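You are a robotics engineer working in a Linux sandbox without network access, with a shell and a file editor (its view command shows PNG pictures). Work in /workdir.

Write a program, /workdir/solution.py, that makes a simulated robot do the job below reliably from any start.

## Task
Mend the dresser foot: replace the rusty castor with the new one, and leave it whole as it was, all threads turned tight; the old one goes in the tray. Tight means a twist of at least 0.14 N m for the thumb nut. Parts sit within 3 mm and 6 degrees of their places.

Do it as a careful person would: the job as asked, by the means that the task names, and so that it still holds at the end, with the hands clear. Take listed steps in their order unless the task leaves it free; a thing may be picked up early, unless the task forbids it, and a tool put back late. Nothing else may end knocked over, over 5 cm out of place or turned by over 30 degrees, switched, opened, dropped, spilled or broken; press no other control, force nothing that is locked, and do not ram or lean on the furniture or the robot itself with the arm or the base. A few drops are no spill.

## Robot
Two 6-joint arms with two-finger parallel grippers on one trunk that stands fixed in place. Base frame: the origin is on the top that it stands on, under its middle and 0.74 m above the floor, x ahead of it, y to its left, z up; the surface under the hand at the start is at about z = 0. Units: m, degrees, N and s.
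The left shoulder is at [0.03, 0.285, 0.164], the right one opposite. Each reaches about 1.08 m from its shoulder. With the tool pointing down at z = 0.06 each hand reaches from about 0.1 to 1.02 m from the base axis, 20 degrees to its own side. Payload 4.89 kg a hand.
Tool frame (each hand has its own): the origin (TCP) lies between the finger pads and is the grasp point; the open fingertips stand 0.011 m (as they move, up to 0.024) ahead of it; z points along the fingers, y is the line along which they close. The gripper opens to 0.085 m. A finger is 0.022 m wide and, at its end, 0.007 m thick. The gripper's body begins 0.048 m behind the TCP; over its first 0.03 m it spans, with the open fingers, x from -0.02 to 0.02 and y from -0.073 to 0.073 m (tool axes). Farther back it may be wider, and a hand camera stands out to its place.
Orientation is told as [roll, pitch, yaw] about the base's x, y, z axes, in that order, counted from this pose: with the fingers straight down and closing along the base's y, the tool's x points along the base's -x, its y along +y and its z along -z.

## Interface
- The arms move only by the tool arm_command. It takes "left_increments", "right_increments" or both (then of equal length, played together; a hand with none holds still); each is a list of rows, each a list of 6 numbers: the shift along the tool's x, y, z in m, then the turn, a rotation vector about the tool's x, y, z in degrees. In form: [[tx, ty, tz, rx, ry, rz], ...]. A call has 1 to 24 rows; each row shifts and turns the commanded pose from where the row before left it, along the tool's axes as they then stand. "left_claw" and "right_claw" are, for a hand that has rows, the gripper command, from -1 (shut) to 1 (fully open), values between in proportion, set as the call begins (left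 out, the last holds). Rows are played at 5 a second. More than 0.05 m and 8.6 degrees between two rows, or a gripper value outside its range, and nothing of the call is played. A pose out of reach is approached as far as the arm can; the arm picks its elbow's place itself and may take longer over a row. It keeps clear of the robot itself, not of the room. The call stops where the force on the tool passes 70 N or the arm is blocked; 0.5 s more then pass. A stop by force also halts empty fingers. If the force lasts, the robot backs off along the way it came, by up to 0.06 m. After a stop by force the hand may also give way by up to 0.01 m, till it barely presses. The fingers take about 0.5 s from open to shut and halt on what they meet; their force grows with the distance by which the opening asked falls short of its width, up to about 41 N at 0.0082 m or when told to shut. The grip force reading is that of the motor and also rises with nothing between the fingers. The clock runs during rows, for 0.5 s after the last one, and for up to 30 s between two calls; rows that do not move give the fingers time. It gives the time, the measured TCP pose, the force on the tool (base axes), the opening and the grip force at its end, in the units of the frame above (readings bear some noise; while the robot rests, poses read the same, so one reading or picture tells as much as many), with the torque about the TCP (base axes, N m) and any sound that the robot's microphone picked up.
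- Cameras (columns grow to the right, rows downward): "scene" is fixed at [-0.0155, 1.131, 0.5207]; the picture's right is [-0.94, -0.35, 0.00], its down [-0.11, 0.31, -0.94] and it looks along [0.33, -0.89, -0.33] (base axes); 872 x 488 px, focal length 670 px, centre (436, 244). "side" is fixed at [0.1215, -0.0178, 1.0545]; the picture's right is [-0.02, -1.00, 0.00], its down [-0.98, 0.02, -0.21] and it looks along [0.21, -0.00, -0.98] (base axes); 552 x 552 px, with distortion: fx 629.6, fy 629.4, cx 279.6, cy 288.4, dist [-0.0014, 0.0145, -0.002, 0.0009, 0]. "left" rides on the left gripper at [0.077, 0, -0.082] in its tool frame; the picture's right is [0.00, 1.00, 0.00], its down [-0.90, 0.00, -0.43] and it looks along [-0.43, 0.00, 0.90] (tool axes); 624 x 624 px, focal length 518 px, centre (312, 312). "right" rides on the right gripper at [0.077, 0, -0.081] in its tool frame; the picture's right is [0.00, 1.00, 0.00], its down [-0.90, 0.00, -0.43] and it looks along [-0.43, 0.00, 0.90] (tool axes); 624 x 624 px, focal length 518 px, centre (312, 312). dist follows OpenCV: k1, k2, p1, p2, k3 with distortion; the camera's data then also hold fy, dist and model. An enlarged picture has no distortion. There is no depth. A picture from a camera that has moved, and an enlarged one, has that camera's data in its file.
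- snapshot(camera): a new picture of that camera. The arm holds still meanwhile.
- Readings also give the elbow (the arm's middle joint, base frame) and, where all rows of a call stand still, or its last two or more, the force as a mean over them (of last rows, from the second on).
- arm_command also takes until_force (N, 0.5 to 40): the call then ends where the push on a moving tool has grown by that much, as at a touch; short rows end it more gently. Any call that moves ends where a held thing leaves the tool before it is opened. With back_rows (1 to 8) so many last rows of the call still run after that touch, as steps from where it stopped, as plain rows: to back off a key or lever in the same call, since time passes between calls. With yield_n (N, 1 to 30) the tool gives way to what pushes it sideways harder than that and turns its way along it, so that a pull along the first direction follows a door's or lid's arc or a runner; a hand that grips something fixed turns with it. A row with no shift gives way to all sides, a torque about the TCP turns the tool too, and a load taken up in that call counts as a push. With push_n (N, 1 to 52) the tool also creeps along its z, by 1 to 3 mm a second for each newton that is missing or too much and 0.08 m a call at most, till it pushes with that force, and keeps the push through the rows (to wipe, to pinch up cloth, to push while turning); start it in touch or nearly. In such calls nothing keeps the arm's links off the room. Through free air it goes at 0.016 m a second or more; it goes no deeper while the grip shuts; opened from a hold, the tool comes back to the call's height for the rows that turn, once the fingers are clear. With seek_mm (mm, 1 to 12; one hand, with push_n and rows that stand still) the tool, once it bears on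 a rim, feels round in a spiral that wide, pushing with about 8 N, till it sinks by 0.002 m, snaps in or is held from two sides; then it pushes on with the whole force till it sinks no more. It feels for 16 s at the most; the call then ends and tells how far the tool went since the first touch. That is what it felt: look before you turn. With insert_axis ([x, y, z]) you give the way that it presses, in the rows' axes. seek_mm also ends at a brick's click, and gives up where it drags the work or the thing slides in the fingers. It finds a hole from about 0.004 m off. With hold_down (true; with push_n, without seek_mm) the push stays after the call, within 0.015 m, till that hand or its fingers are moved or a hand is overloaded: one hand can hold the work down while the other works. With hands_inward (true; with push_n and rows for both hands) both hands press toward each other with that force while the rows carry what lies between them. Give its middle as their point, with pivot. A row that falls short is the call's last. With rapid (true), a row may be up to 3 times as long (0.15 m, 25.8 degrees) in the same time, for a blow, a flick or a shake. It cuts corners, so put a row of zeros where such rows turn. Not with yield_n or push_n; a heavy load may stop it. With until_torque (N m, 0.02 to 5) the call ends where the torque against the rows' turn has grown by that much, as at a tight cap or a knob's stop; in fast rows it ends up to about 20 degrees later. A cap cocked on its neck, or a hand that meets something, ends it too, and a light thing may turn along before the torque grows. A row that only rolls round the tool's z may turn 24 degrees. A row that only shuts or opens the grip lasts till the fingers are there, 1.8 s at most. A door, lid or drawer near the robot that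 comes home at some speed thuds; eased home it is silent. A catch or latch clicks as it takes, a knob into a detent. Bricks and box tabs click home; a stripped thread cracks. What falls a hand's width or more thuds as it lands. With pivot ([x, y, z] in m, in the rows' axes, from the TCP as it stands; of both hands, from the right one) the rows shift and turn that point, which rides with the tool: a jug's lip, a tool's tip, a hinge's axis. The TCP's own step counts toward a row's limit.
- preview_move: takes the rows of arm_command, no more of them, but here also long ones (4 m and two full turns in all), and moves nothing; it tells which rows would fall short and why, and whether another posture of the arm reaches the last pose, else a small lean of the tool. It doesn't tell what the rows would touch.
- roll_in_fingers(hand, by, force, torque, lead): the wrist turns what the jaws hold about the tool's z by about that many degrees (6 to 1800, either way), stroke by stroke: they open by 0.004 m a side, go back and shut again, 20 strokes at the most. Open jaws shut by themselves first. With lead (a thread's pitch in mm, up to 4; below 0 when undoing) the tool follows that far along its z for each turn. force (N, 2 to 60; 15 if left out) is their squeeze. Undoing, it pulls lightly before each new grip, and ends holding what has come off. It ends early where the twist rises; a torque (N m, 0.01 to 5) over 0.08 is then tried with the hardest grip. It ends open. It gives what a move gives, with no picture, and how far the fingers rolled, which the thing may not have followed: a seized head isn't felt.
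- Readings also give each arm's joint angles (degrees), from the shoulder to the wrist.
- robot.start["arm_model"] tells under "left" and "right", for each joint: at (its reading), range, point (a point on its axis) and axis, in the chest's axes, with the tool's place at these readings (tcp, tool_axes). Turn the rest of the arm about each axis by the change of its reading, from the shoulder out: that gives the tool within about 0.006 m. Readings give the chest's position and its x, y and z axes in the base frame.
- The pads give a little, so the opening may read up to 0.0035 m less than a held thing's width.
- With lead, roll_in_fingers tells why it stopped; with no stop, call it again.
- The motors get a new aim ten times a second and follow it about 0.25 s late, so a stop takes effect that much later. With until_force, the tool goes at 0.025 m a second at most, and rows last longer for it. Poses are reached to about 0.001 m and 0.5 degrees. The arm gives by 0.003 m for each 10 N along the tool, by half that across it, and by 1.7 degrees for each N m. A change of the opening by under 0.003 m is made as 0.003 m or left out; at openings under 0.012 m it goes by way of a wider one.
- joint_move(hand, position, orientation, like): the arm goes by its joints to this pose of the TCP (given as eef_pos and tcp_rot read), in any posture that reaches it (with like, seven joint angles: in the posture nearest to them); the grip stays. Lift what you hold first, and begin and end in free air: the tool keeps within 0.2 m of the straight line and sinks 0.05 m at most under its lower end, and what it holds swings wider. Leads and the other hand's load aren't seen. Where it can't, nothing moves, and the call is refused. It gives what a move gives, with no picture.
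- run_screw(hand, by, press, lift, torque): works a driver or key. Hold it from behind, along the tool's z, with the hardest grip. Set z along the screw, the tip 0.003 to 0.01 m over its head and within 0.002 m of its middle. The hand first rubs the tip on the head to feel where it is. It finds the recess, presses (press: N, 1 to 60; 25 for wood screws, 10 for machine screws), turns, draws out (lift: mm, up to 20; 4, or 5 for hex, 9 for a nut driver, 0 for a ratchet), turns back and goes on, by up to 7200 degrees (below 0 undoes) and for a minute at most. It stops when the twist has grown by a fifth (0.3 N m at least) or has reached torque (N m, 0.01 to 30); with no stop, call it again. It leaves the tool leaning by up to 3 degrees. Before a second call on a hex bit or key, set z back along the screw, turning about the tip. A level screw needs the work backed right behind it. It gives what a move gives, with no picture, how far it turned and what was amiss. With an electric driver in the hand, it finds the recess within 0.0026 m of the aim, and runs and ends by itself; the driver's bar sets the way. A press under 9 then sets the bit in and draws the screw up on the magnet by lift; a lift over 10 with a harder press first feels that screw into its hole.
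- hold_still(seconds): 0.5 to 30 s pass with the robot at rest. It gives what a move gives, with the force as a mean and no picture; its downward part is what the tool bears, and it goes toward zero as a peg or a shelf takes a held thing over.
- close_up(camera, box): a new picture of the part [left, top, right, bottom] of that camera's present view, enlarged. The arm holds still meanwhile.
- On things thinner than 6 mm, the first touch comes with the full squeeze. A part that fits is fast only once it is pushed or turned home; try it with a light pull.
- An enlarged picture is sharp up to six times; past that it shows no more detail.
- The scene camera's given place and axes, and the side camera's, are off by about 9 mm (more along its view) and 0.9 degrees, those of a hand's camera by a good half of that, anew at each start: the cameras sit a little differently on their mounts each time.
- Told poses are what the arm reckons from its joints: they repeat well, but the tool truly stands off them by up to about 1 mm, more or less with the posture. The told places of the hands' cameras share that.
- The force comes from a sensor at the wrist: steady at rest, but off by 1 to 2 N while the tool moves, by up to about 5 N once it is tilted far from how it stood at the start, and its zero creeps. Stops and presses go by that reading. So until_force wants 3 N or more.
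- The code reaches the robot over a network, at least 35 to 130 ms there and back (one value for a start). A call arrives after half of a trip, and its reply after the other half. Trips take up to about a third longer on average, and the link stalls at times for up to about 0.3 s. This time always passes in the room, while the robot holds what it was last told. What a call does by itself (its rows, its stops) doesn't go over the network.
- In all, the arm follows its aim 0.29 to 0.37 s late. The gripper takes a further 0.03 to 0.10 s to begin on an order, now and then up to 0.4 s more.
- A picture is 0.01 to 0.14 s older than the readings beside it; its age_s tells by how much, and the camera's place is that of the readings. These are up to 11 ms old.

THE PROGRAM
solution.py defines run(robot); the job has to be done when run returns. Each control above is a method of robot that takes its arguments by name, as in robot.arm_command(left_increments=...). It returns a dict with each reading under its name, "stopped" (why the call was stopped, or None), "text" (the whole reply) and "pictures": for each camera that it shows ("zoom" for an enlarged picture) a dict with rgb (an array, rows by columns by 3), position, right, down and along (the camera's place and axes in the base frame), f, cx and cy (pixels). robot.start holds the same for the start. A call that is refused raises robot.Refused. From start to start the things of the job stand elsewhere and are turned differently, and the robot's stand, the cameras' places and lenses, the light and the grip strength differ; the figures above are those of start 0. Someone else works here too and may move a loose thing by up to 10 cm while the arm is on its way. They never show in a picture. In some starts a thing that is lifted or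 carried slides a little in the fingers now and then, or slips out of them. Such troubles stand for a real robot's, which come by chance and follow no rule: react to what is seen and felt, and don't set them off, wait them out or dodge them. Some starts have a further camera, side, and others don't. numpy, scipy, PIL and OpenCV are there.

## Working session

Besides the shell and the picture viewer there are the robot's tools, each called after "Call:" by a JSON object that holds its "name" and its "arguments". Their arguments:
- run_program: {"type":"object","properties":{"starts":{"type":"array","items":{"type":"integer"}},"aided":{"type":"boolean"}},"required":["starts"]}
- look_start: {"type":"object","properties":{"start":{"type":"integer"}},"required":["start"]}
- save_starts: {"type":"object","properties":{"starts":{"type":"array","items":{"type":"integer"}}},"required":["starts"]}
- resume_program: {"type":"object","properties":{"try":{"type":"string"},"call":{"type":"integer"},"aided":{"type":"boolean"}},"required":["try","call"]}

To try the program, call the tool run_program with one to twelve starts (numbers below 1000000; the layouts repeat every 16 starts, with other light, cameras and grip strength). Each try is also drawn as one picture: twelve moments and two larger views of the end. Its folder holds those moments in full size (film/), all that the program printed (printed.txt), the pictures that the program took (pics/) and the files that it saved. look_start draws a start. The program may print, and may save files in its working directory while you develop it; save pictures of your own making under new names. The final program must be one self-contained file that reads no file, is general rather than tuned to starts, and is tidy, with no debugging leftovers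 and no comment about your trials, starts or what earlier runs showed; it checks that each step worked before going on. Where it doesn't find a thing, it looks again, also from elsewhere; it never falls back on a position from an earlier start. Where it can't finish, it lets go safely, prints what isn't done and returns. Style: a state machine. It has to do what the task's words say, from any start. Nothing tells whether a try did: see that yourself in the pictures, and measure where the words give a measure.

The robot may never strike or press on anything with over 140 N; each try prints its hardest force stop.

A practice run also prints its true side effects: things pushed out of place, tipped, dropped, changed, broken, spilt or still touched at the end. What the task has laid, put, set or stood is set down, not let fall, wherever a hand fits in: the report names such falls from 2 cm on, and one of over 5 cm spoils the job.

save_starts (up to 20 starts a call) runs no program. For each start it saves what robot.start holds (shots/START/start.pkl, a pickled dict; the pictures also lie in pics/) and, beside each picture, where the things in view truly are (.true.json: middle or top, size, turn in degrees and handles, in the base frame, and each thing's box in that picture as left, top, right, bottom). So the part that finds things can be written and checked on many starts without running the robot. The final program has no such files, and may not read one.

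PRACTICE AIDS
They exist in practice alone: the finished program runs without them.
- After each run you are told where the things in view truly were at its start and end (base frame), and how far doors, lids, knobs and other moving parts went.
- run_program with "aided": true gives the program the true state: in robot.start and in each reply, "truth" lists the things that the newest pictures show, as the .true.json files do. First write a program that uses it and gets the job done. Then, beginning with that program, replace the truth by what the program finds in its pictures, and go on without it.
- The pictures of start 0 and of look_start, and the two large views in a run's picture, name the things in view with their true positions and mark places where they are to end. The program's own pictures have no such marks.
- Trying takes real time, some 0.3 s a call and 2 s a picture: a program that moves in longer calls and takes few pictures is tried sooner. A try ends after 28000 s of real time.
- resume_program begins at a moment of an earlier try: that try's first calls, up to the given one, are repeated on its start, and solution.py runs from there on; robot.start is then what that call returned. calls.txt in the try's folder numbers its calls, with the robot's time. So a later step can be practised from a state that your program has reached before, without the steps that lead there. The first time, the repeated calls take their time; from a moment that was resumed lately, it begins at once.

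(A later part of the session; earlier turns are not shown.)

```bash
cd /workdir && cat src/d_job.py
```

```text
# ------------------------------------------------------------------ things

STUDS = corners(0., 0.)
RESTS = np.array([[0.068, -0.050, 0.], [0.030, 0.058, 0.], [0.020, -0.063, 0.]])


@dataclass
class Foot:
    """Its own frame lies on the table under the castor, with x towards the first stud."""
    centre: np.ndarray
    angle: float

    def place(self, spots):
        return at_height(self.centre, 0.) + spots @ turn(self.angle * UP).T

    def spot(self, places):
        return (places - at_height(self.centre, 0.)) @ turn(self.angle * UP)

    def covers(self, place):
        ahead, left, _ = self.spot(place)
        return -WOOD_BEHIND < ahead < WOOD_AHEAD and abs(left) < WOOD_SIDE

    def edges(self):
        """Points on the edges of the wood and of the rim along its far and left sides."""
        wood = WOOD[0][0][::3]
        rim = wood[(wood[:, 0] > WOOD_AHEAD) | (wood[:, 1] > WOOD_SIDE)] + RIM_Z * UP
        return self.place(np.vstack([wood + WOOD_Z * UP, rim, rim + [RIM_W, RIM_W, 0.]]))


@dataclass(eq=False)
class Nut:
    """stage is 'to undo', 'stray', 'laid', 'started' or 'tight'; spot is its top, on the foot."""
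    stud: int
    spot: np.ndarray
    stage: str = 'to undo'


@dataclass(eq=False)
class Castor:
    """stage is 'mounted', 'loose' or 'in tray'; base is the middle of the plate's underside."""
    stage: str
    base: np.ndarray = None
    axes: np.ndarray = None
    wheel: float = None
    berth: np.ndarray = None            # where it may be set down if its way is barred

    @property
    def angle(self):
        return bearing(self.axes[:, 0])

    def hide_in(self, view):
        view.hide(wheel_points(self.base, self.wheel))
        view.hide(self.base + (1.03 * PLATE[0][0] + PLATE_T * UP) @ self.axes.T)
        return view

    def grasp_point(self, yaw, lean):
        """The tool point for holding it by the cheeks of its fork."""
        return (self.base + 6 * MM * heading(self.wheel) + (AXLE_H + 2 * MM) * UP
                - 5 * MM * attitude(yaw, lean)[:, 2])


# --------------------------------------------------------------------- job

WORK_AREA = np.array([0.35, 0., BOARD_Z])
BESIDE = np.array([-0.06, 0.24, 0.])    # from the foot to where the search for the tray begins
CARRY_Z = 0.078                         # a carried plate passes over the foot at this height
NUT_CARRY_Z = 0.081                     # so does the top of a carried nut
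NUT_HOLD = 0.014                        # from a held nut's top up to the tool point
HOVER = 0.026                           # from there up to where the hand looks at the nut
STROKE_GAP, NUT_GAP, CASTOR_GAP = 0.032, 0.036, 0.050
TIGHT = 0.23                            # N m, well over the 0.14 that is asked for
MOST_TURNS, MOST_TROUBLES = 10, 14


class Job:
    """The state machine. A state does one step, checks it and returns the next state."""

    def __init__(self, robot):
        self.robot, self.hand = robot, Hand(robot, 'left', robot.start)
        self.foot = self.tray = None
        self.nuts = [Nut(k, at_height(STUDS[k], SEATED_Z)) for k in (1, 0, 2)]
        self.old, self.new = Castor('mounted'), Castor('loose')
        self.nut = None                 # the nut being worked on
        self.load = None                # the loose thing in the fingers
        self.end_yaw = 0.               # the hand's yaw at the end of a castor's way
        self.roomy = False

    def run(self):
        state, troubles = self.choose, 0
        while state is not None:
            log('STATE', state.__name__)  # dev
            try:
                state = state()
            except (Trouble, self.robot.Refused) as trouble:
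                print(f'Trouble in {state.__name__}: {trouble}.')
                log('TROUBLE', state.__name__, trouble)  # dev
                troubles += 1
                if state == self.give_up:
                    break
                elif troubles > MOST_TROUBLES:
                    state = self.give_up
                elif state in (self.recover, self.lay_nut, self.set_castor_down):
                    state = self.let_go
                else:
                    state = self.recover

    # ---- states that steer

    def choose(self):
        if not self.roomy:
            return self.make_room
        if self.foot is None:
            return self.survey
        self.locate_foot()
        if self.select('stray'):
            return self.fetch_stray_nut
        if self.select('to undo'):
            return self.undo_nut
        if self.old.stage != 'in tray':
            return self.take_old_castor
        if self.new.stage != 'mounted':
            return self.take_new_castor
        if self.select('started'):
            return self.do_up_nut
        if self.select('laid'):
            return self.take_nut
        return self.inspect

    def recover(self):
        """Put what is still in the fingers in a safe place."""
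        if self.load is None or not self.hand.holding:
            return self.let_go
        return self.lay_nut if self.load is self.nut else self.set_castor_down

    def let_go(self):
        """Open the fingers, setting down on the spot what they hold, and get clear."""
        hand, load = self.hand, self.load
        if load in self.nuts:
            load.stage, load.spot = 'stray', self.foot.spot(hand.place)
        elif load is not None:
            load.stage, load.base = 'loose', at_height(hand.place, BOARD_Z)
        self.load = None
        if load is not None and hand.holding:
            hand.play(hand.shift_rows(-hand.place[2], 3 * MM), until_force=4.)
        hand.grip(max(hand.gap, CASTOR_GAP if load in (self.old, self.new) else NUT_GAP))
        hand.rise(TRAVEL_Z)
        return self.choose

    def give_up(self):
        undone = [f'a nut is {nut.stage}' for nut in self.nuts if nut.stage != 'tight']
        undone += ['the new castor is not on the foot'] * (self.new.stage != 'mounted')
        undone += ['the old castor is not in the tray'] * (self.old.stage != 'in tray')
        print(f"Not done: {'; '.join(undone) or 'the last check'}.")
        self.let_go()

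    # ---- states that prepare and conclude

    def make_room(self):
        """Fold the right arm up, so that the left one reaches the whole board."""
        self.hand.rise(0.36)
        self.hand.move([0.45, 0.25, 0.36])
        right = Hand(self.robot, 'right', self.hand.reading)
        right.rise(0.40)
        for place in ([0.48, -0.22, 0.58], [0.35, -0.08, 0.62], [0.12, -0.05, 0.66]):
            right.move(place)
        self.roomy = True
        return self.survey

    def survey(self):
        """Find the foot, and the camera's true mount from seeing its nuts from all sides."""
        hand = self.hand
        centre, angle = self.seek('the foot', find_seated_nuts, [WORK_AREA], 0.42)
        sights = []
        for look in ((0.28, 0, LOOK_LEAN), (0.21, 90, 0), (0.19, 10, 0), (0.21, -70, 0), (0.19, -150, 0)):
            view = hand.look(centre, *look)
            for k, guess in enumerate(corners(centre, angle) if view else []):
                top = find_nut(view, guess, 22 * MM)
                if top is not None:
                    sights.append((view.picture, k, view.pixels(top)))
        if len(sights) < 9:
            raise Trouble('the nuts are not seen from enough sides')
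        mount, centre, angle, miss = calibrate(sights, centre, angle)
        log('SURVEY', mount, centre, round(angle, 1), round(miss * 1e3, 2), len(sights))  # dev
        if miss > 1.5 * MM:
            raise Trouble('the views of the nuts do not agree')
        hand.mount, self.foot = mount, Foot(centre, angle)
        return self.choose

    def inspect(self):
        """See that all is as it should be, and leave the hand high above it."""
        def nuts_home(view, _):
            tops = [find_nut(view, self.foot.place(nut.spot), 3 * MM) for nut in self.nuts]
            return tops if all(top is not None for top in tops) else None

        self.seek('the three nuts', nuts_home, [self.foot.centre], 0.28)
        self.check_tray()
        self.hand.rise(0.30)
        print('Done: the new castor is on, its nuts are tight and the old one is in the tray.')

    # ---- states for the nuts

    def undo_nut(self):
        hand, nut = self.hand, self.nut
        first, last = self.free_sector()
        self.reach_for_nut(first)
        for _ in range(int(MOST_TURNS * 360 / (last - first))):
            self.stroke(last)
            if nut.spot[2] > STARTED_Z - MM and self.comes_away():
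                self.load = nut
                yaw = self.carrying_yaw(self.rest(), np.arange(first, last, 2.))
                hand.play(hand.roll_rows(yaw - hand.yaw))
                return self.lay_nut
            self.swing_back(first)
        raise Trouble('the nut does not come off')

    def lay_nut(self):
        """Set the held nut down at its rest on the foot's bare wood."""
        hand, nut, rest = self.hand, self.nut, self.rest()
        self.carry_nut(rest)
        hand.touch_down(rest[2] + NUT_HOLD, 12 * MM)
        hand.grip(NUT_GAP)
        self.load, nut.stage, nut.spot = None, 'laid', self.foot.spot(rest)
        self.look_at_nut()
        return self.choose

    def fetch_stray_nut(self):
        nut = self.nut
        top = self.seek('a nut', self.stray_nut, [self.foot.place(nut.spot), WORK_AREA], 0.28)
        nut.spot = self.foot.spot(top)
        if apart(top, self.foot.place(STUDS[nut.stud])) < 6 * MM:
            nut.stage = 'to undo'
            return self.undo_nut
        self.pick_up_nut(self.rest(), YAWS)
        return self.lay_nut

    def take_nut(self):
        """Bring a nut onto the tip of its stud."""
        hand = self.hand
        goal = self.foot.place(at_height(STUDS[self.nut.stud], STARTED_Z))
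        self.pick_up_nut(goal, np.arange(*self.free_sector(), 2.))
        self.carry_nut(goal)
        view, due = hand.see(), hand.place + NUT_HOLD * hand.axes[:, 2]
        top = find_nut(view, due, 1.5 * MM)
        log('NUT HELD', None if top is None else (top - due) * 1e3)  # dev
        if top is None:
            raise Trouble('the nut has slid in the fingers')
        hand.settle(hand.place + at_height(goal - top, 0.))
        miss = hand.touch_down(STARTED_Z + NUT_HOLD)
        log('TOUCH', round(miss * 1e3, 1))  # dev
        if miss > 4 * MM:
            raise Trouble('the nut does not go onto its stud')
        return self.start_nut

    def start_nut(self):
        """Turn the nut under a light push until its thread holds it against a pull."""
        hand, nut = self.hand, self.nut
        nut.spot = at_height(STUDS[nut.stud], STARTED_Z)
        first, last = self.free_sector()
        for _ in range(3):
            hand.play(hand.roll_rows(last - hand.yaw) + hand.shift_rows(-MM, MM))
            self.stroke(first)
            if not self.comes_away():
                hand.grip(NUT_GAP)
                self.load, nut.stage = None, 'started'
                return self.do_up_nut
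            hand.touch_down(STARTED_Z + NUT_HOLD)
            nut.spot[2] = STARTED_Z
        raise Trouble('the thread does not take the nut')

    def do_up_nut(self):
        first, last = self.free_sector()
        self.reach_for_nut(last)
        for _ in range(int(MOST_TURNS * 360 / (last - first))):
            near = self.nut.spot[2] < SEATED_Z + 1.5 * MM
            if self.stroke(first, 8. if near else 23.9, until_torque=0.1):
                return self.tighten_nut
            self.swing_back(last)
        self.nut.stage = 'to undo'
        raise Trouble('the nut does not come home')

    def tighten_nut(self):
        """Turn on in small steps until the twist is high, then see that the nut is down."""
        hand, nut = self.hand, self.nut
        first, last = self.free_sector()
        for _ in range(3):
            self.swing_back(last)
            idle = hand.twist
            hand.grip(SHUT)
            while hand.yaw > first + 2 and hand.twist - idle < TIGHT:
                hand.play(hand.roll_rows(-2.9, PITCH, 1.5) + [STILL])
            if hand.twist - idle >= TIGHT:
                break
        else:
            raise Trouble('the nut does not get tight')
        log('TWIST', round(hand.twist - idle, 2))  # dev
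        hand.grip(NUT_GAP)
        top, _, quality = fit_outline(hand.see(), NUT, at_height(hand.place, SEATED_Z + MM),
                                      shift=(0, 0, 3), reach=3.)
        log('HOME', round((top[2] - SEATED_Z) * 1e3, 1), round(quality, 2), round((nut.spot[2] - SEATED_Z) * 1e3, 1))  # dev
        if quality < 0.4 or top[2] > SEATED_Z + 1.5 * MM:
            nut.stage = 'to undo'
            raise Trouble('the nut binds before it is down')
        nut.stage, nut.spot[2] = 'tight', SEATED_Z
        return self.choose

    # ---- states for the castors

    def take_old_castor(self):
        self.locate_tray()
        if self.old.stage == 'loose':
            self.locate_castor(self.old, [self.old.base, WORK_AREA])
        self.take_castor(self.old, self.tray, (0., -30., -60., 30., 60.))
        return self.put_in_tray

    def put_in_tray(self):
        hand, castor = self.hand, self.old
        self.carry(at_height(castor.base, CARRY_Z))
        castor.berth = self.tray
        for _ in range(4):
            self.carry(at_height(self.tray, CARRY_Z), self.end_yaw)
            tray, share = find_tray(self.look_at_load(), self.tray)
            log('TRAY NOW', tray - self.tray, round(share, 2))  # dev
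            if share < 0.03:
                break
            moved, self.tray = apart(tray, self.tray), tray
            if moved < 10 * MM:
                self.carry(at_height(castor.base, TRAY_RIM_Z + 8 * MM))
                self.set_down(TRAY_FLOOR_Z)
                self.check_tray()
                return self.choose
        raise Trouble('the tray is not under the castor')

    def take_new_castor(self):
        castor = self.new
        sides = [self.foot.centre + BESIDE * [1, side, 1] for side in (-1, 1)]
        self.locate_castor(castor, [castor.base] * (castor.base is not None) + sides + [WORK_AREA])
        turn_due = wrap(self.foot.angle - castor.angle)
        self.take_castor(castor, self.foot.centre, (turn_due, turn_due - 360 * np.sign(turn_due)))
        return self.bring_to_foot

    def bring_to_foot(self):
        """Hold the new castor over the foot, a little aside, and see the studs past it."""
        castor, foot = self.new, self.foot
        away = at_height(castor.base - foot.centre, 0.)
        if np.linalg.norm(away) > 0.22:
            self.carry(castor.base - away * (1 - 0.22 / np.linalg.norm(away)), self.end_yaw)
        self.carry(at_height(castor.base, CARRY_Z))
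        self.carry(at_height(foot.centre, CARRY_Z) + 0.03 * heading(self.end_yaw), self.end_yaw)
        view = self.look_at_load()
        tips = {k: find_stud(view, tip, 5 * MM) for k, tip in enumerate(foot.place(STUDS + STUD_Z * UP))}
        tips = {k: tip for k, tip in tips.items() if tip is not None}
        log('STUDS', {k: (tip - foot.place(STUDS[k]))[:2] * 1e3 for k, tip in tips.items()})  # dev
        if not tips:
            raise Trouble('the studs are not where they were')
        centre, foot.angle = fit_corners(tips, foot.angle)
        foot.centre = at_height(centre, WOOD_Z)
        return self.seat_castor

    def seat_castor(self):
        castor, foot = self.new, self.foot
        for tolerance in (0., 0.5 * MM, 0.7 * MM, MM, 1.3 * MM):
            change = wrap(foot.angle - castor.angle, 120)
            misses = apart(corners(castor.base, foot.angle - change), foot.place(STUDS))
            log('ALIGN', misses * 1e3)  # dev
            if misses.max() < tolerance:
                self.set_down(WOOD_Z)
                castor.stage = 'mounted'
                return self.choose
            self.carry(at_height(foot.centre, STUD_Z + 5 * MM), self.hand.yaw + change, exactly=True)
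            self.look_at_load()
        raise Trouble('the holes do not come over the studs')

    def set_castor_down(self):
        castor = self.load
        self.hand.rise(CARRY_Z + AXLE_H + 7 * MM)
        self.hand.move(at_height(castor.berth, self.hand.aim[2]), step=0.03)
        return self.let_go

    # ---- finding things

    def select(self, stage):
        self.nut = next((nut for nut in self.nuts if nut.stage == stage), None)
        return self.nut is not None

    def seek(self, name, find, places, distance):
        """Look at one place after another, from several sides, until find gives something."""
        for place in places:
            for view in self.hand.views(place, distance):
                found = find(view, place)
                if found is not None:
                    return found
        raise Trouble(f'{name} cannot be seen')

    def locate_foot(self):
        """Bring the poses of the foot and of the castor on it up to date."""
        foot = self.foot
        castor = next((castor for castor in (self.old, self.new) if castor.stage == 'mounted'), None)

        def find(view, place):
            wood = find_wood(view, at_height(place, WOOD_Z), foot.angle)
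            return wood and (view, *wood)

        for _ in range(3):
            view, centre, foot.angle = self.seek('the foot', find, [foot.centre, WORK_AREA], 0.28)
            foot.centre = centre
            if apart(view.position, centre) < 0.02:
                break
        if castor is not None:
            plate = find_plate(view, centre + PLATE_T * UP, 4 * MM, [foot.angle], PLATE[:1])
            if plate is not None:
                foot.centre, foot.angle = at_height(plate[0], WOOD_Z), bearing(plate[1][:, 0])
            castor.base, castor.axes = foot.centre, turn(foot.angle * UP)
            castor.wheel, quality = find_wheel(view, castor.base)
            log('WHEEL', wrap(castor.wheel - foot.angle - 180), round(quality, 2))  # dev
        log('FOOT', foot.centre, round(foot.angle, 1))  # dev

    def locate_tray(self):
        def find(view, place):
            middle, share = find_tray(view, place)
            log('TRAY', middle, round(share, 2))  # dev
            return middle if share > 0.4 else None

        sides = [self.foot.centre + BESIDE * [1, side, 1] for side in (1, -1)]
        self.tray = self.seek('the tray', find, [self.tray] * (self.tray is not None) + sides, 0.36)

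    def locate_castor(self, castor, places):
        """Find a loose castor, first roughly and then from close by."""
        other = self.new if castor is self.old else self.old

        def roughly(view, place):
            for z in (TRAY_FLOOR_Z, STUD_Z - 5 * MM):
                plate = find_plate(view, at_height(place, z), 0.18, np.arange(0, 120, 3.), avoid=other.base)
                if plate is not None:
                    return plate
            return None

        def closely(view, place):
            plate = find_plate(view, place, 15 * MM, np.arange(0, 120, 2.))
            return plate and (view, *plate)

        top, _ = self.seek('a castor', roughly, places, 0.36)
        view, top, axes = self.seek('a castor', closely, [top], 0.26)
        castor.base = top - PLATE_T * UP
        castor.wheel, quality = find_wheel(view, castor.base)
        thirds = round(wrap(castor.wheel + 180 - bearing(axes[:, 0])) / 120)
        castor.axes = axes @ turn(120 * thirds * UP)
        log('CASTOR', castor.base, round(castor.angle, 1), castor.wheel, round(quality, 2))  # dev

    def check_tray(self):
        self.old.stage = 'loose'
        self.locate_castor(self.old, [self.old.base, WORK_AREA])
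        tray, share = find_tray(self.old.hide_in(self.hand.see()), self.old.base)
        log('IN TRAY', tray - self.old.base, round(share, 2))  # dev
        if share < 0.3 or apart(tray, self.old.base) > 0.035 or self.old.base[2] > TRAY_FLOOR_Z + 6 * MM:
            raise Trouble('the old castor does not lie in the tray')
        self.old.stage = 'in tray'

    def stray_nut(self, view, place):
        """The top of a nut in the view that is none of those whose places are known."""
        known = [view.pixels(self.foot.place(nut.spot)) for nut in self.nuts if nut.stage != 'stray']
        for z, on_foot in ((WOOD_Z + NUT_H + MM, True), (BOARD_Z + NUT_H, False)):
            for guess, _ in Plan(view, at_height(place, z), 0.16, 0.8 * MM).nuts(0.45):
                pixel = view.pixels(guess)
                if self.foot.covers(guess) != on_foot or any(np.linalg.norm(pixel - p) < 15 for p in known):
                    continue
                if apart(guess, self.foot.place(STUDS)).min() < 6 * MM:
                    guess = view.on_level(pixel, STARTED_Z)
                top = find_nut(view, guess, 3 * MM)
                if top is not None:
                    return top
        return None

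    def look_at_nut(self):
        """Hover over the nut being worked on and note where its top is."""
        nut = self.nut
        due = self.foot.place(nut.spot)
        self.hand.move(due + (NUT_HOLD + HOVER) * UP)
        top = find_nut(self.hand.see(), due, 8 * MM)
        log('NUT', None if top is None else (top - due) * 1e3)  # dev
        if top is None:
            if nut.stage == 'laid' or nut.spot[2] > STARTED_Z - 1.5 * MM:
                nut.stage = 'stray'
            raise Trouble('a nut is not where it was')
        nut.spot = self.foot.spot(top)
        return top

    def look_at_load(self):
        """Note how the castor sits in the fingers; returns the view with it left out."""
        castor, view = self.load, self.hand.see()
        view.hide(wheel_points(castor.base, castor.wheel))
        plate = find_plate(view, castor.base + PLATE_T * UP, 15 * MM, castor.angle + np.arange(-21, 22, 1.5))
        if plate is None:
            raise Trouble('the plate of the held castor is not seen')
        castor.base, castor.axes = plate[0] - PLATE_T * plate[1][:, 2], plate[1]
        return castor.hide_in(view)

    # ---- handling the nuts

    def obstacles(self, *ends):
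        """Points of all that the fingers must miss while they bring a nut to or from the ends."""
        points = [self.foot.edges()]
        points += [wheel_points(c.base, c.wheel) for c in (self.old, self.new) if c.wheel is not None]
        points += [self.foot.place(nut.spot) + NUT[0][0] for nut in self.nuts if nut is not self.nut]
        points += [tip + STUD[0][0] for tip in self.foot.place(STUDS + STUD_Z * UP)
                   if apart(ends, tip).min() > 8 * MM]
        return np.vstack(points)

    def free_sector(self):
        """The yaws between which the fingers can turn the nut without meeting wheel or rim."""
        top = self.foot.place(at_height(STUDS[self.nut.stud], SEATED_Z))
        obstacles = self.obstacles(top)
        runs = [list(yaws) for free, yaws in itertools.groupby(
            YAWS, lambda yaw: room(obstacles, top + NUT_HOLD * UP, attitude(yaw), STROKE_GAP) > 1.5 * MM) if free]
        best = max(runs, key=lambda run: min(run[-1] - run[0], 90) - 0.01 * abs(np.mean(run) + 20), default=[0])
        half = min(best[-1] - best[0], 90) / 2
        log('SECTOR', best[0], best[-1])  # dev
        if half < 15:
            raise Trouble('there is no room to turn a nut')
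        return np.mean(best) - half, np.mean(best) + half

    def rest(self):
        return self.foot.place(at_height(RESTS[self.nut.stud], WOOD_Z + NUT_H))

    def room_on_way(self, goal, yaws):
        """For each yaw, the fingers' room at the ends of the nut's way and along its low part."""
        ends = np.array([self.foot.place(self.nut.spot), goal])
        low = np.linspace(*(at_height(end, NUT_CARRY_Z - 5 * MM) for end in ends), 8)
        obstacles = self.obstacles(*ends)
        return np.array([[min(room(obstacles, top + NUT_HOLD * UP, attitude(yaw), NUT_GAP) for top in tops)
                          for yaw in yaws] for tops in (ends, low)])

    def carrying_yaw(self, goal, yaws):
        at_ends, between = np.minimum(self.room_on_way(goal, yaws), 10 * MM)
        best = np.argmax(at_ends + 0.5 * np.maximum(between, 0.) - 0.005 * MM * abs(yaws - yaws.mean()))
        log('WAY', yaws[best], round(at_ends[best] * 1e3, 1), round(between[best] * 1e3, 1))  # dev
        return yaws[best]

    def reach_for_nut(self, yaw):
        """Put the open fingers round the nut being worked on."""
        hand = self.hand
        hand.rise(TRAVEL_Z)
        hand.move(at_height(self.foot.place(self.nut.spot), TRAVEL_Z), yaw, 0., NUT_GAP)
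        top = self.look_at_nut()
        hand.settle(top + (NUT_HOLD + 13 * MM) * UP)
        hand.feel_to(top[2] + NUT_HOLD)

    def pick_up_nut(self, goal, yaws):
        self.reach_for_nut(self.carrying_yaw(goal, yaws))
        self.load = self.nut
        self.hand.grip(SHUT)

    def carry_nut(self, goal):
        """Carry the nut to above the goal, low if there is room for that."""
        hand = self.hand
        z = NUT_CARRY_Z if self.room_on_way(goal, [hand.yaw]).min() > 2 * MM else TRAVEL_Z
        hand.feel_to(z + NUT_HOLD)
        hand.move(at_height(goal, z + NUT_HOLD), step=0.02)
        self.nut.spot = self.foot.spot(goal)

    def stroke(self, yaw, most=23.9, **until):
        """Grip the nut and turn it along its thread until the hand has this yaw."""
        hand, start = self.hand, self.hand.yaw
        ended = hand.play([STILL] + hand.roll_rows(yaw - start, PITCH, most), SHUT, **until)
        self.nut.spot[2] += PITCH * (hand.yaw - start) / 360
        return ended

    def swing_back(self, yaw):
        self.hand.play([STILL] + self.hand.roll_rows(yaw - self.hand.yaw), STROKE_GAP, 0.2)

    def comes_away(self):
        """Pull lightly at the held nut: either it rises, or the pull grows and is eased again."""
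        hand = self.hand
        z, aim_z, idle = hand.place[2], hand.aim[2], min(hand.upthrust, 0.)
        for _ in range(6):
            hand.play(hand.shift_rows(1.2 * MM, 2 * MM) + [STILL] * 2)
            if hand.upthrust < max(idle - 3., -5.):
                break
            if hand.place[2] > z + 2.5 * MM:
                log('PULL free', hand.upthrust, idle)  # dev
                return True
        log('PULL held', hand.upthrust, idle, round((hand.place[2] - z) * 1e3, 1))  # dev
        hand.play(hand.shift_rows(aim_z - hand.aim[2], 3 * MM))
        return False

    # ---- handling the castors

    def plan_grasp(self, castor, goal, turns):
        """A yaw and a lean for taking a castor, and the yaw, after one of the turns, at its goal."""
        yaws = sorted(wrap(castor.wheel) + np.arange(-360., 361., 180.), key=lambda yaw: abs(yaw + 30))
        for lean, yaw, turn_due in itertools.product((0., 15., 25., 35., -15.), yaws, turns):
            if -250 < min(yaw, yaw + turn_due) and max(yaw, yaw + turn_due) < 115:
                here = castor.grasp_point(yaw, lean)
                there = goal + turn(turn_due * UP) @ (here - castor.base)
                if self.hand.reaches([(here + 0.08 * UP, yaw, lean), (here, yaw, lean),
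                                      (there + 0.07 * UP, yaw + turn_due, lean), (there, yaw + turn_due, lean)]):
                    log('GRASP', yaw, lean, turn_due)  # dev
                    return yaw, lean, yaw + turn_due
        raise Trouble('a castor is out of reach')

    def take_castor(self, castor, goal, turns):
        hand = self.hand
        yaw, lean, self.end_yaw = self.plan_grasp(castor, goal, turns)
        castor.stage = 'loose'
        place = castor.grasp_point(yaw, lean)
        hand.rise(TRAVEL_Z)
        hand.move(at_height(place, max(TRAVEL_Z, place[2] + 0.06)), yaw, lean, CASTOR_GAP)
        hand.move(place + 0.055 * UP)
        if find_plate(hand.see(), castor.base + PLATE_T * UP, 4 * MM, [castor.angle]) is None:
            raise Trouble('a castor is not where it was')
        hand.feel_to(place[2])
        hand.grip(SHUT)
        lift = 0.018 if self.foot.covers(castor.base) else 0.008
        hand.feel_to(place[2] + lift, 10.)
        self.load, castor.berth = castor, castor.base
        castor.base = castor.base + lift * UP

    def carry(self, base, yaw=None, exactly=False):
        """Bring the held castor's base to this place, holding it level."""
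        hand, castor = self.hand, self.load
        yaw = hand.yaw if yaw is None else yaw
        castor.wheel += yaw - hand.yaw
        lean = hand.lean - np.degrees(np.arcsin(castor.axes[:, 2] @ heading(hand.yaw)))
        change = attitude(yaw, lean) @ hand.axes.T
        place = base + change @ (hand.place - castor.base)
        if exactly:
            hand.settle(place, yaw, lean)
        else:
            hand.move(place, yaw, lean, step=0.03)
        castor.base, castor.axes = base + hand.place - place, change @ castor.axes

    def set_down(self, z):
        hand, castor = self.hand, self.load
        miss = hand.touch_down(hand.place[2] + z - castor.base[2], 8 * MM)
        log('SET DOWN', round(miss * 1e3, 1))  # dev
        if miss > 4 * MM:
            raise Trouble('the castor does not come all the way down')
        hand.grip(CASTOR_GAP)
        self.load, castor.base = None, at_height(castor.base, z)


def run(robot):
    Job(robot).run()
```

```bash
cd /workdir && cat src/c_hand.py src/a_shapes.py
```

```text
# -------------------------------------------------------------------- hand

DOWN = np.diag([-1., 1., -1.])          # the tool's axes with the fingers straight down
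STILL = [0.] * 6
FULLY_OPEN, SHUT, THINNEST = 0.085, 0.012, 0.018
CAMERA_AT, CAMERA_ALONG = np.array([0.077, 0., -0.082]), np.array([-0.432, 0., 0.902])
LOOK_LEAN = 25.6                        # at this lean the camera looks straight down
TRAVEL_Z = 0.155                        # from here up the fingers pass over all on the board
YAWS = np.arange(-186., 107., 2.)       # what the left wrist reaches all over the board

# A finger and its linkage in mm: back from the tip, out from the pad, and half the width.
FINGER_HULL = np.array([[0, 7, 11], [6, 14, 11], [50, 32, 14.5], [97, 50, 15]]) * MM
FINGER_PIECES = np.array([[[0, 7, 11], [40, 7, 11]], [[6, 14, 7], [42, 14, 7]],
                          [[42, 28, 14], [100, 52, 20]]]) * MM


class Trouble(Exception):
    """A step did not work."""


def attitude(yaw, lean=0.):
    """Tool axes that lean about the closing line, the camera being on the side opposite yaw."""
    return turn(yaw * UP) @ turn([0., lean, 0.]) @ DOWN


def tip_reach(gap):
    """How far the fingertips stand ahead of the tool point."""
    return np.sqrt(0.0575 ** 2 - (gap / 2 - 0.0057) ** 2) - 0.0329


def room(obstacles, place, axes, gap):
    """The least distance from the fingers and the camera to any of the obstacle points."""
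    x, y, z = ((obstacles - place) @ axes).T
    back = tip_reach(gap) - z
    out, half = (np.interp(back, FINGER_HULL[:, 0], FINGER_HULL[:, k]) for k in (1, 2))
    fingers = np.max([abs(y) - gap / 2 - out, abs(x) - half, -back], 0)
    camera = np.max([abs(x - 0.06) - 0.045, abs(y) - 0.03, z + 0.06], 0)
    return min(fingers.min(), camera.min())


class Hand:
    """One arm. It keeps track of the commanded pose, since all rows are relative to that."""

    def __init__(self, robot, side, reading):
        self.robot, self.side, self.reading = robot, side, reading
        self.aim, self.aim_axes = self.place, self.axes
        self.lean, self.yaw = self.read('tcp_rot')[1:]
        self.mount = np.zeros(6)
        self.squeezing = False

    def read(self, name):
        return self.reading[f'{self.side}_{name}']

    @property
    def place(self):
        return np.array(self.read('eef_pos'))

    @property
    def axes(self):
        return Rotation.from_euler('xyz', self.read('tcp_rot'), degrees=True).as_matrix() @ DOWN

    @property
    def gap(self):
        return self.read('finger_gap')

    @property
    def holding(self):
        return self.squeezing and self.gap > THINNEST

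    @property
    def upthrust(self):
        """The upward force on the tool; a load or a pull makes it less."""
        return self.reading.get(f'{self.side}_mean force', self.read('ft_force'))[2]

    @property
    def twist(self):
        """The torque against a clockwise turn."""
        return self.read('torque')[2]

    def increments(self, rows):
        return {f'{self.side}_increments': np.array(rows, float).tolist()}

    def play(self, rows, gap=None, trust=0., **until):
        """Play rows and tell whether the given force or torque ended them."""
        claw = {}
        if gap is not None:
            claw[f'{self.side}_claw'], self.squeezing = 2 * gap / FULLY_OPEN - 1, gap == SHUT
        stopped = None
        while rows and not stopped:
            batch, rows = rows[:24], rows[24:]
            self.reading = self.robot.arm_command(**self.increments(batch), **claw, **until)
            stopped = self.reading['stopped']
            self.track(batch, 1. if stopped else 0. if rows else trust)
        if self.squeezing and not self.holding:
            raise Trouble('there is nothing between the fingers')
        if stopped and 'asked' not in stopped:
            raise Trouble(stopped)
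        return bool(stopped)

    def track(self, rows, trust):
        """Follow the commanded pose; trust (0 to 1) is how far the measured one corrects it."""
        for row in rows:
            self.aim = self.aim + self.aim_axes @ row[:3]
            self.aim_axes = self.aim_axes @ turn(row[3:])
        if np.linalg.norm(self.place - self.aim) > 6 * MM:
            trust = 1.
        self.aim = self.aim + trust * (self.place - self.aim)
        self.aim_axes = self.aim_axes @ turn(trust * turn_vector(self.aim_axes.T @ self.axes))
        joints = self.read('joint angles')
        rough = (joints[-1] - joints[0]) * (1 if self.side == 'left' else -1)
        self.yaw = rough + wrap(bearing(self.aim_axes[:, 1]) - 90 - rough)
        self.lean = turn_vector(turn(-self.yaw * UP) @ self.aim_axes @ DOWN)[1]

    def rows_through(self, stops, step=0.045, swing=8.):
        """The rows that lead in straight lines through stops of (place, yaw, lean)."""
        rows, axes = [], self.aim_axes
        for (a, *angles_a), (b, *angles_b) in itertools.pairwise(
                [(self.aim, self.yaw, self.lean), *stops]):
            change = np.subtract(angles_b, angles_a)
            count = int(max(np.linalg.norm(b - a) / step, np.linalg.norm(change) / swing)) + 1
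            for done in np.arange(1, count + 1) / count:
                following = attitude(*(angles_a + done * change))
                rows.append([*((b - a) @ axes / count), *turn_vector(axes.T @ following)])
                axes = following
        return rows

    def reaches(self, stops):
        preview = self.robot.preview_move(**self.increments(self.rows_through(stops, 0.1, 40.)))
        return 'fall short' not in preview['text']

    def move(self, place, yaw=None, lean=None, gap=None, step=0.045, trust=0.4):
        yaw, lean = self.yaw if yaw is None else yaw, self.lean if lean is None else lean
        self.play(self.rows_through([(np.asarray(place), yaw, lean)], step), gap, trust)
        if np.linalg.norm(self.place - place) > 6 * MM:
            raise Trouble('a place is out of reach')

    def settle(self, place, yaw=None, lean=None):
        """Move, and make up for what the joints fall short by."""
        for _ in range(3):
            self.move(place, yaw, lean, step=0.02, trust=0.8)
            if apart(self.place, place) < 0.4 * MM:
                break

    def rise(self, z):
        if self.aim[2] < z - MM:
            self.move(at_height(self.aim, z))

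    def shift_rows(self, height, step):
        """Rows that go straight up by this height."""
        count = int(abs(height) / step) + 1
        return [[*(height / count * UP @ self.aim_axes), 0., 0., 0.]] * count

    def feel_to(self, z, force=5.):
        """Go straight up or down to this height, where nothing should be in the way."""
        if self.play(self.shift_rows(z - self.aim[2], 5 * MM), until_force=force):
            raise Trouble('something is in the way')

    def touch_down(self, z, beyond=5 * MM):
        """Sink to a touch that is due at height z; returns how far above z the hand ends."""
        slow = min(self.aim[2] - z, 5 * MM)
        rows = self.shift_rows(z + slow - self.aim[2], 5 * MM) + self.shift_rows(-slow - beyond, 1.5 * MM)
        if not self.play(rows, until_force=4.):
            raise Trouble('there is nothing underneath')
        return self.place[2] - z

    def grip(self, gap):
        self.play([STILL] * 3, gap)

    def roll_rows(self, angle, pitch=0., most=23.9):
        """Rows that roll counter-clockwise by angle and follow a thread of this pitch."""
        count = int(abs(angle) / most) + 1
        return [[0., 0., -pitch * angle / 360 / count, 0., 0., -angle / count]] * count

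    def see(self):
        """A view with the fingers left out of account."""
        picture = self.robot.snapshot(camera=self.side)['pictures'][self.side]
        fingers = [np.array([[x * half, side * (self.gap / 2 + y * out), tip_reach(self.gap) - back]
                             for back, out, half in piece for x in (-1, 1) for y in (0, 1)])
                   for piece in FINGER_PIECES for side in (-1, 1)]
        return View(picture, self.mount, [self.place + body @ self.axes.T for body in fingers])

    def look(self, target, distance, yaw, lean):
        """A view of the target from this far off, or None if the arm does not get there."""
        self.rise(TRAVEL_Z)
        place = target - attitude(yaw, lean) @ (CAMERA_AT + distance * CAMERA_ALONG)
        if not self.reaches([(place, yaw, lean)]):
            return None
        self.move(place, yaw, lean, FULLY_OPEN)
        return self.see()

    def views(self, target, distance):
        """Views of the target: from straight above, then from farther off and other sides."""
        for farther, yaw in ((0., 0.), (0., 45.), (0.12, 0.), (0.06, -45.), (0.12, 80.)):
            view = self.look(target, distance + farther, yaw, LOOK_LEAN)
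            if view is not None:
                yield view
"""Mend the dresser foot: swap its rusty castor for the new one.

The right arm folds out of the way and the left arm does the work, guided by
its own camera. Lengths are in metres and angles in degrees, in the base frame.
"""
import itertools
from dataclasses import dataclass

import cv2
import numpy as np
from scipy.optimize import least_squares
from scipy.spatial.transform import Rotation

MM = 0.001
UP = np.array([0., 0., 1.])

# The parts.
NUT_R, NUT_H, BORE_R, PITCH = 0.012, 0.015, 0.0041, 0.00125
STUD_TIP_R, BOLT_R = 0.0031, 0.056
PLATE_T, CORNER_R, HOLE_R = 0.003, 0.014, 0.0042
WHEEL_R, WHEEL_W, TRAIL, AXLE_H = 0.022, 0.0175, 0.010, 0.041
WOOD_AHEAD, WOOD_BEHIND, WOOD_SIDE, RIM_W = 0.095, 0.065, 0.090, 0.018
TRAY_HALF = 0.092

# Heights above the table.
BOARD_Z, TRAY_FLOOR_Z, TRAY_RIM_Z = 0.009, 0.013, 0.037
WOOD_Z, STUD_Z, RIM_Z = 0.049, 0.062, 0.071
SEATED_Z = WOOD_Z + PLATE_T + NUT_H     # top of a nut that is home
STARTED_Z = 0.075                       # top of a nut at the start of its thread


# ---------------------------------------------------------------- geometry

def heading(angle):
    """Level unit vector(s) at this angle from the x axis."""
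    angle = np.radians(angle)
    return np.stack([np.cos(angle), np.sin(angle), 0 * angle], -1)


def bearing(vector):
    return np.degrees(np.arctan2(vector[1], vector[0]))


def wrap(angle, period=360.):
    return (angle + period / 2) % period - period / 2


def turn(rotation_vector):
    return Rotation.from_rotvec(rotation_vector, degrees=True).as_matrix()


def turn_vector(matrix):
    return Rotation.from_matrix(matrix).as_rotvec(degrees=True)


def at_height(point, z):
    return np.array([point[0], point[1], z])


def apart(a, b):
    """Level distance between points."""
    return np.linalg.norm((np.asarray(a) - b)[..., :2], axis=-1)


def corners(centre, angle):
    """The three studs of the foot, or the three holes of a plate."""
    return centre + BOLT_R * heading(angle + np.array([0., 120., 240.]))


def fit_corners(points, angle):
    """The centre and the angle of the bolt triangle from some of its corners, given by number."""
    seen, model = np.array(list(points.values())), corners(0., angle)[list(points)]
    a, b = (p[:, 0] + 1j * p[:, 1] for p in (seen - seen.mean(0), model - model.mean(0)))
    angle += np.degrees(np.angle((a * b.conj()).sum()))
    return (seen - corners(0., angle)[list(points)]).mean(0), angle


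def ring(radius, sense=1, centre=0.):
    """Points of a circular edge, and directions from the face across the edge."""
    rays = heading(np.arange(0, 360, 5.))
    return centre + radius * rays, sense * rays


def rounded(vertices, radius):
    """The same for a polygon (counter-clockwise) grown by a radius."""
    points, normals = [], []
    for a, b, c in zip(vertices, np.roll(vertices, -1, 0), np.roll(vertices, -2, 0)):
        along = np.arange(0, 1, MM / np.linalg.norm(b - a))
        bend = np.arange(0, (bearing(c - b) - bearing(b - a)) % 360, np.degrees(MM / radius))
        points += [a + t * (b - a) for t in along] + [b] * len(bend)
        normals += [bearing(b - a) - 90 + t for t in [*0 * along, *bend]]
    normals = heading(np.array(normals))
    return np.array(points) + radius * normals, normals


# Outlines of flat faces: each is a list of edges about the face's own origin.
NUT = [ring(NUT_R), ring(BORE_R, -1)]
STUD = [ring(STUD_TIP_R)]
PLATE = [rounded(corners(0., 0.), CORNER_R)] + [ring(HOLE_R, -1, c) for c in corners(0., 0.)]
WOOD = [rounded(np.array([[WOOD_AHEAD, WOOD_SIDE, 0], [-WOOD_BEHIND, WOOD_SIDE, 0],
                          [-WOOD_BEHIND, -WOOD_SIDE, 0], [WOOD_AHEAD, -WOOD_SIDE, 0]]), 0.1 * MM)]


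def wheel_points(base, angle):
    """Points on the tread of a castor whose plate rests at base."""
    around = np.radians(np.arange(0, 360, 10.))[:, None]
    spokes = np.cos(around) * heading(angle) + np.sin(around) * UP
    hub = base + TRAIL * heading(angle) + AXLE_H * UP
    return np.vstack([hub + (WHEEL_R - bevel) * spokes
                      + side * (WHEEL_W / 2 - 1.5 * MM + bevel) * heading(angle + 90)
                      for side in (-1, 1) for bevel in (0, 1.5 * MM)])
```

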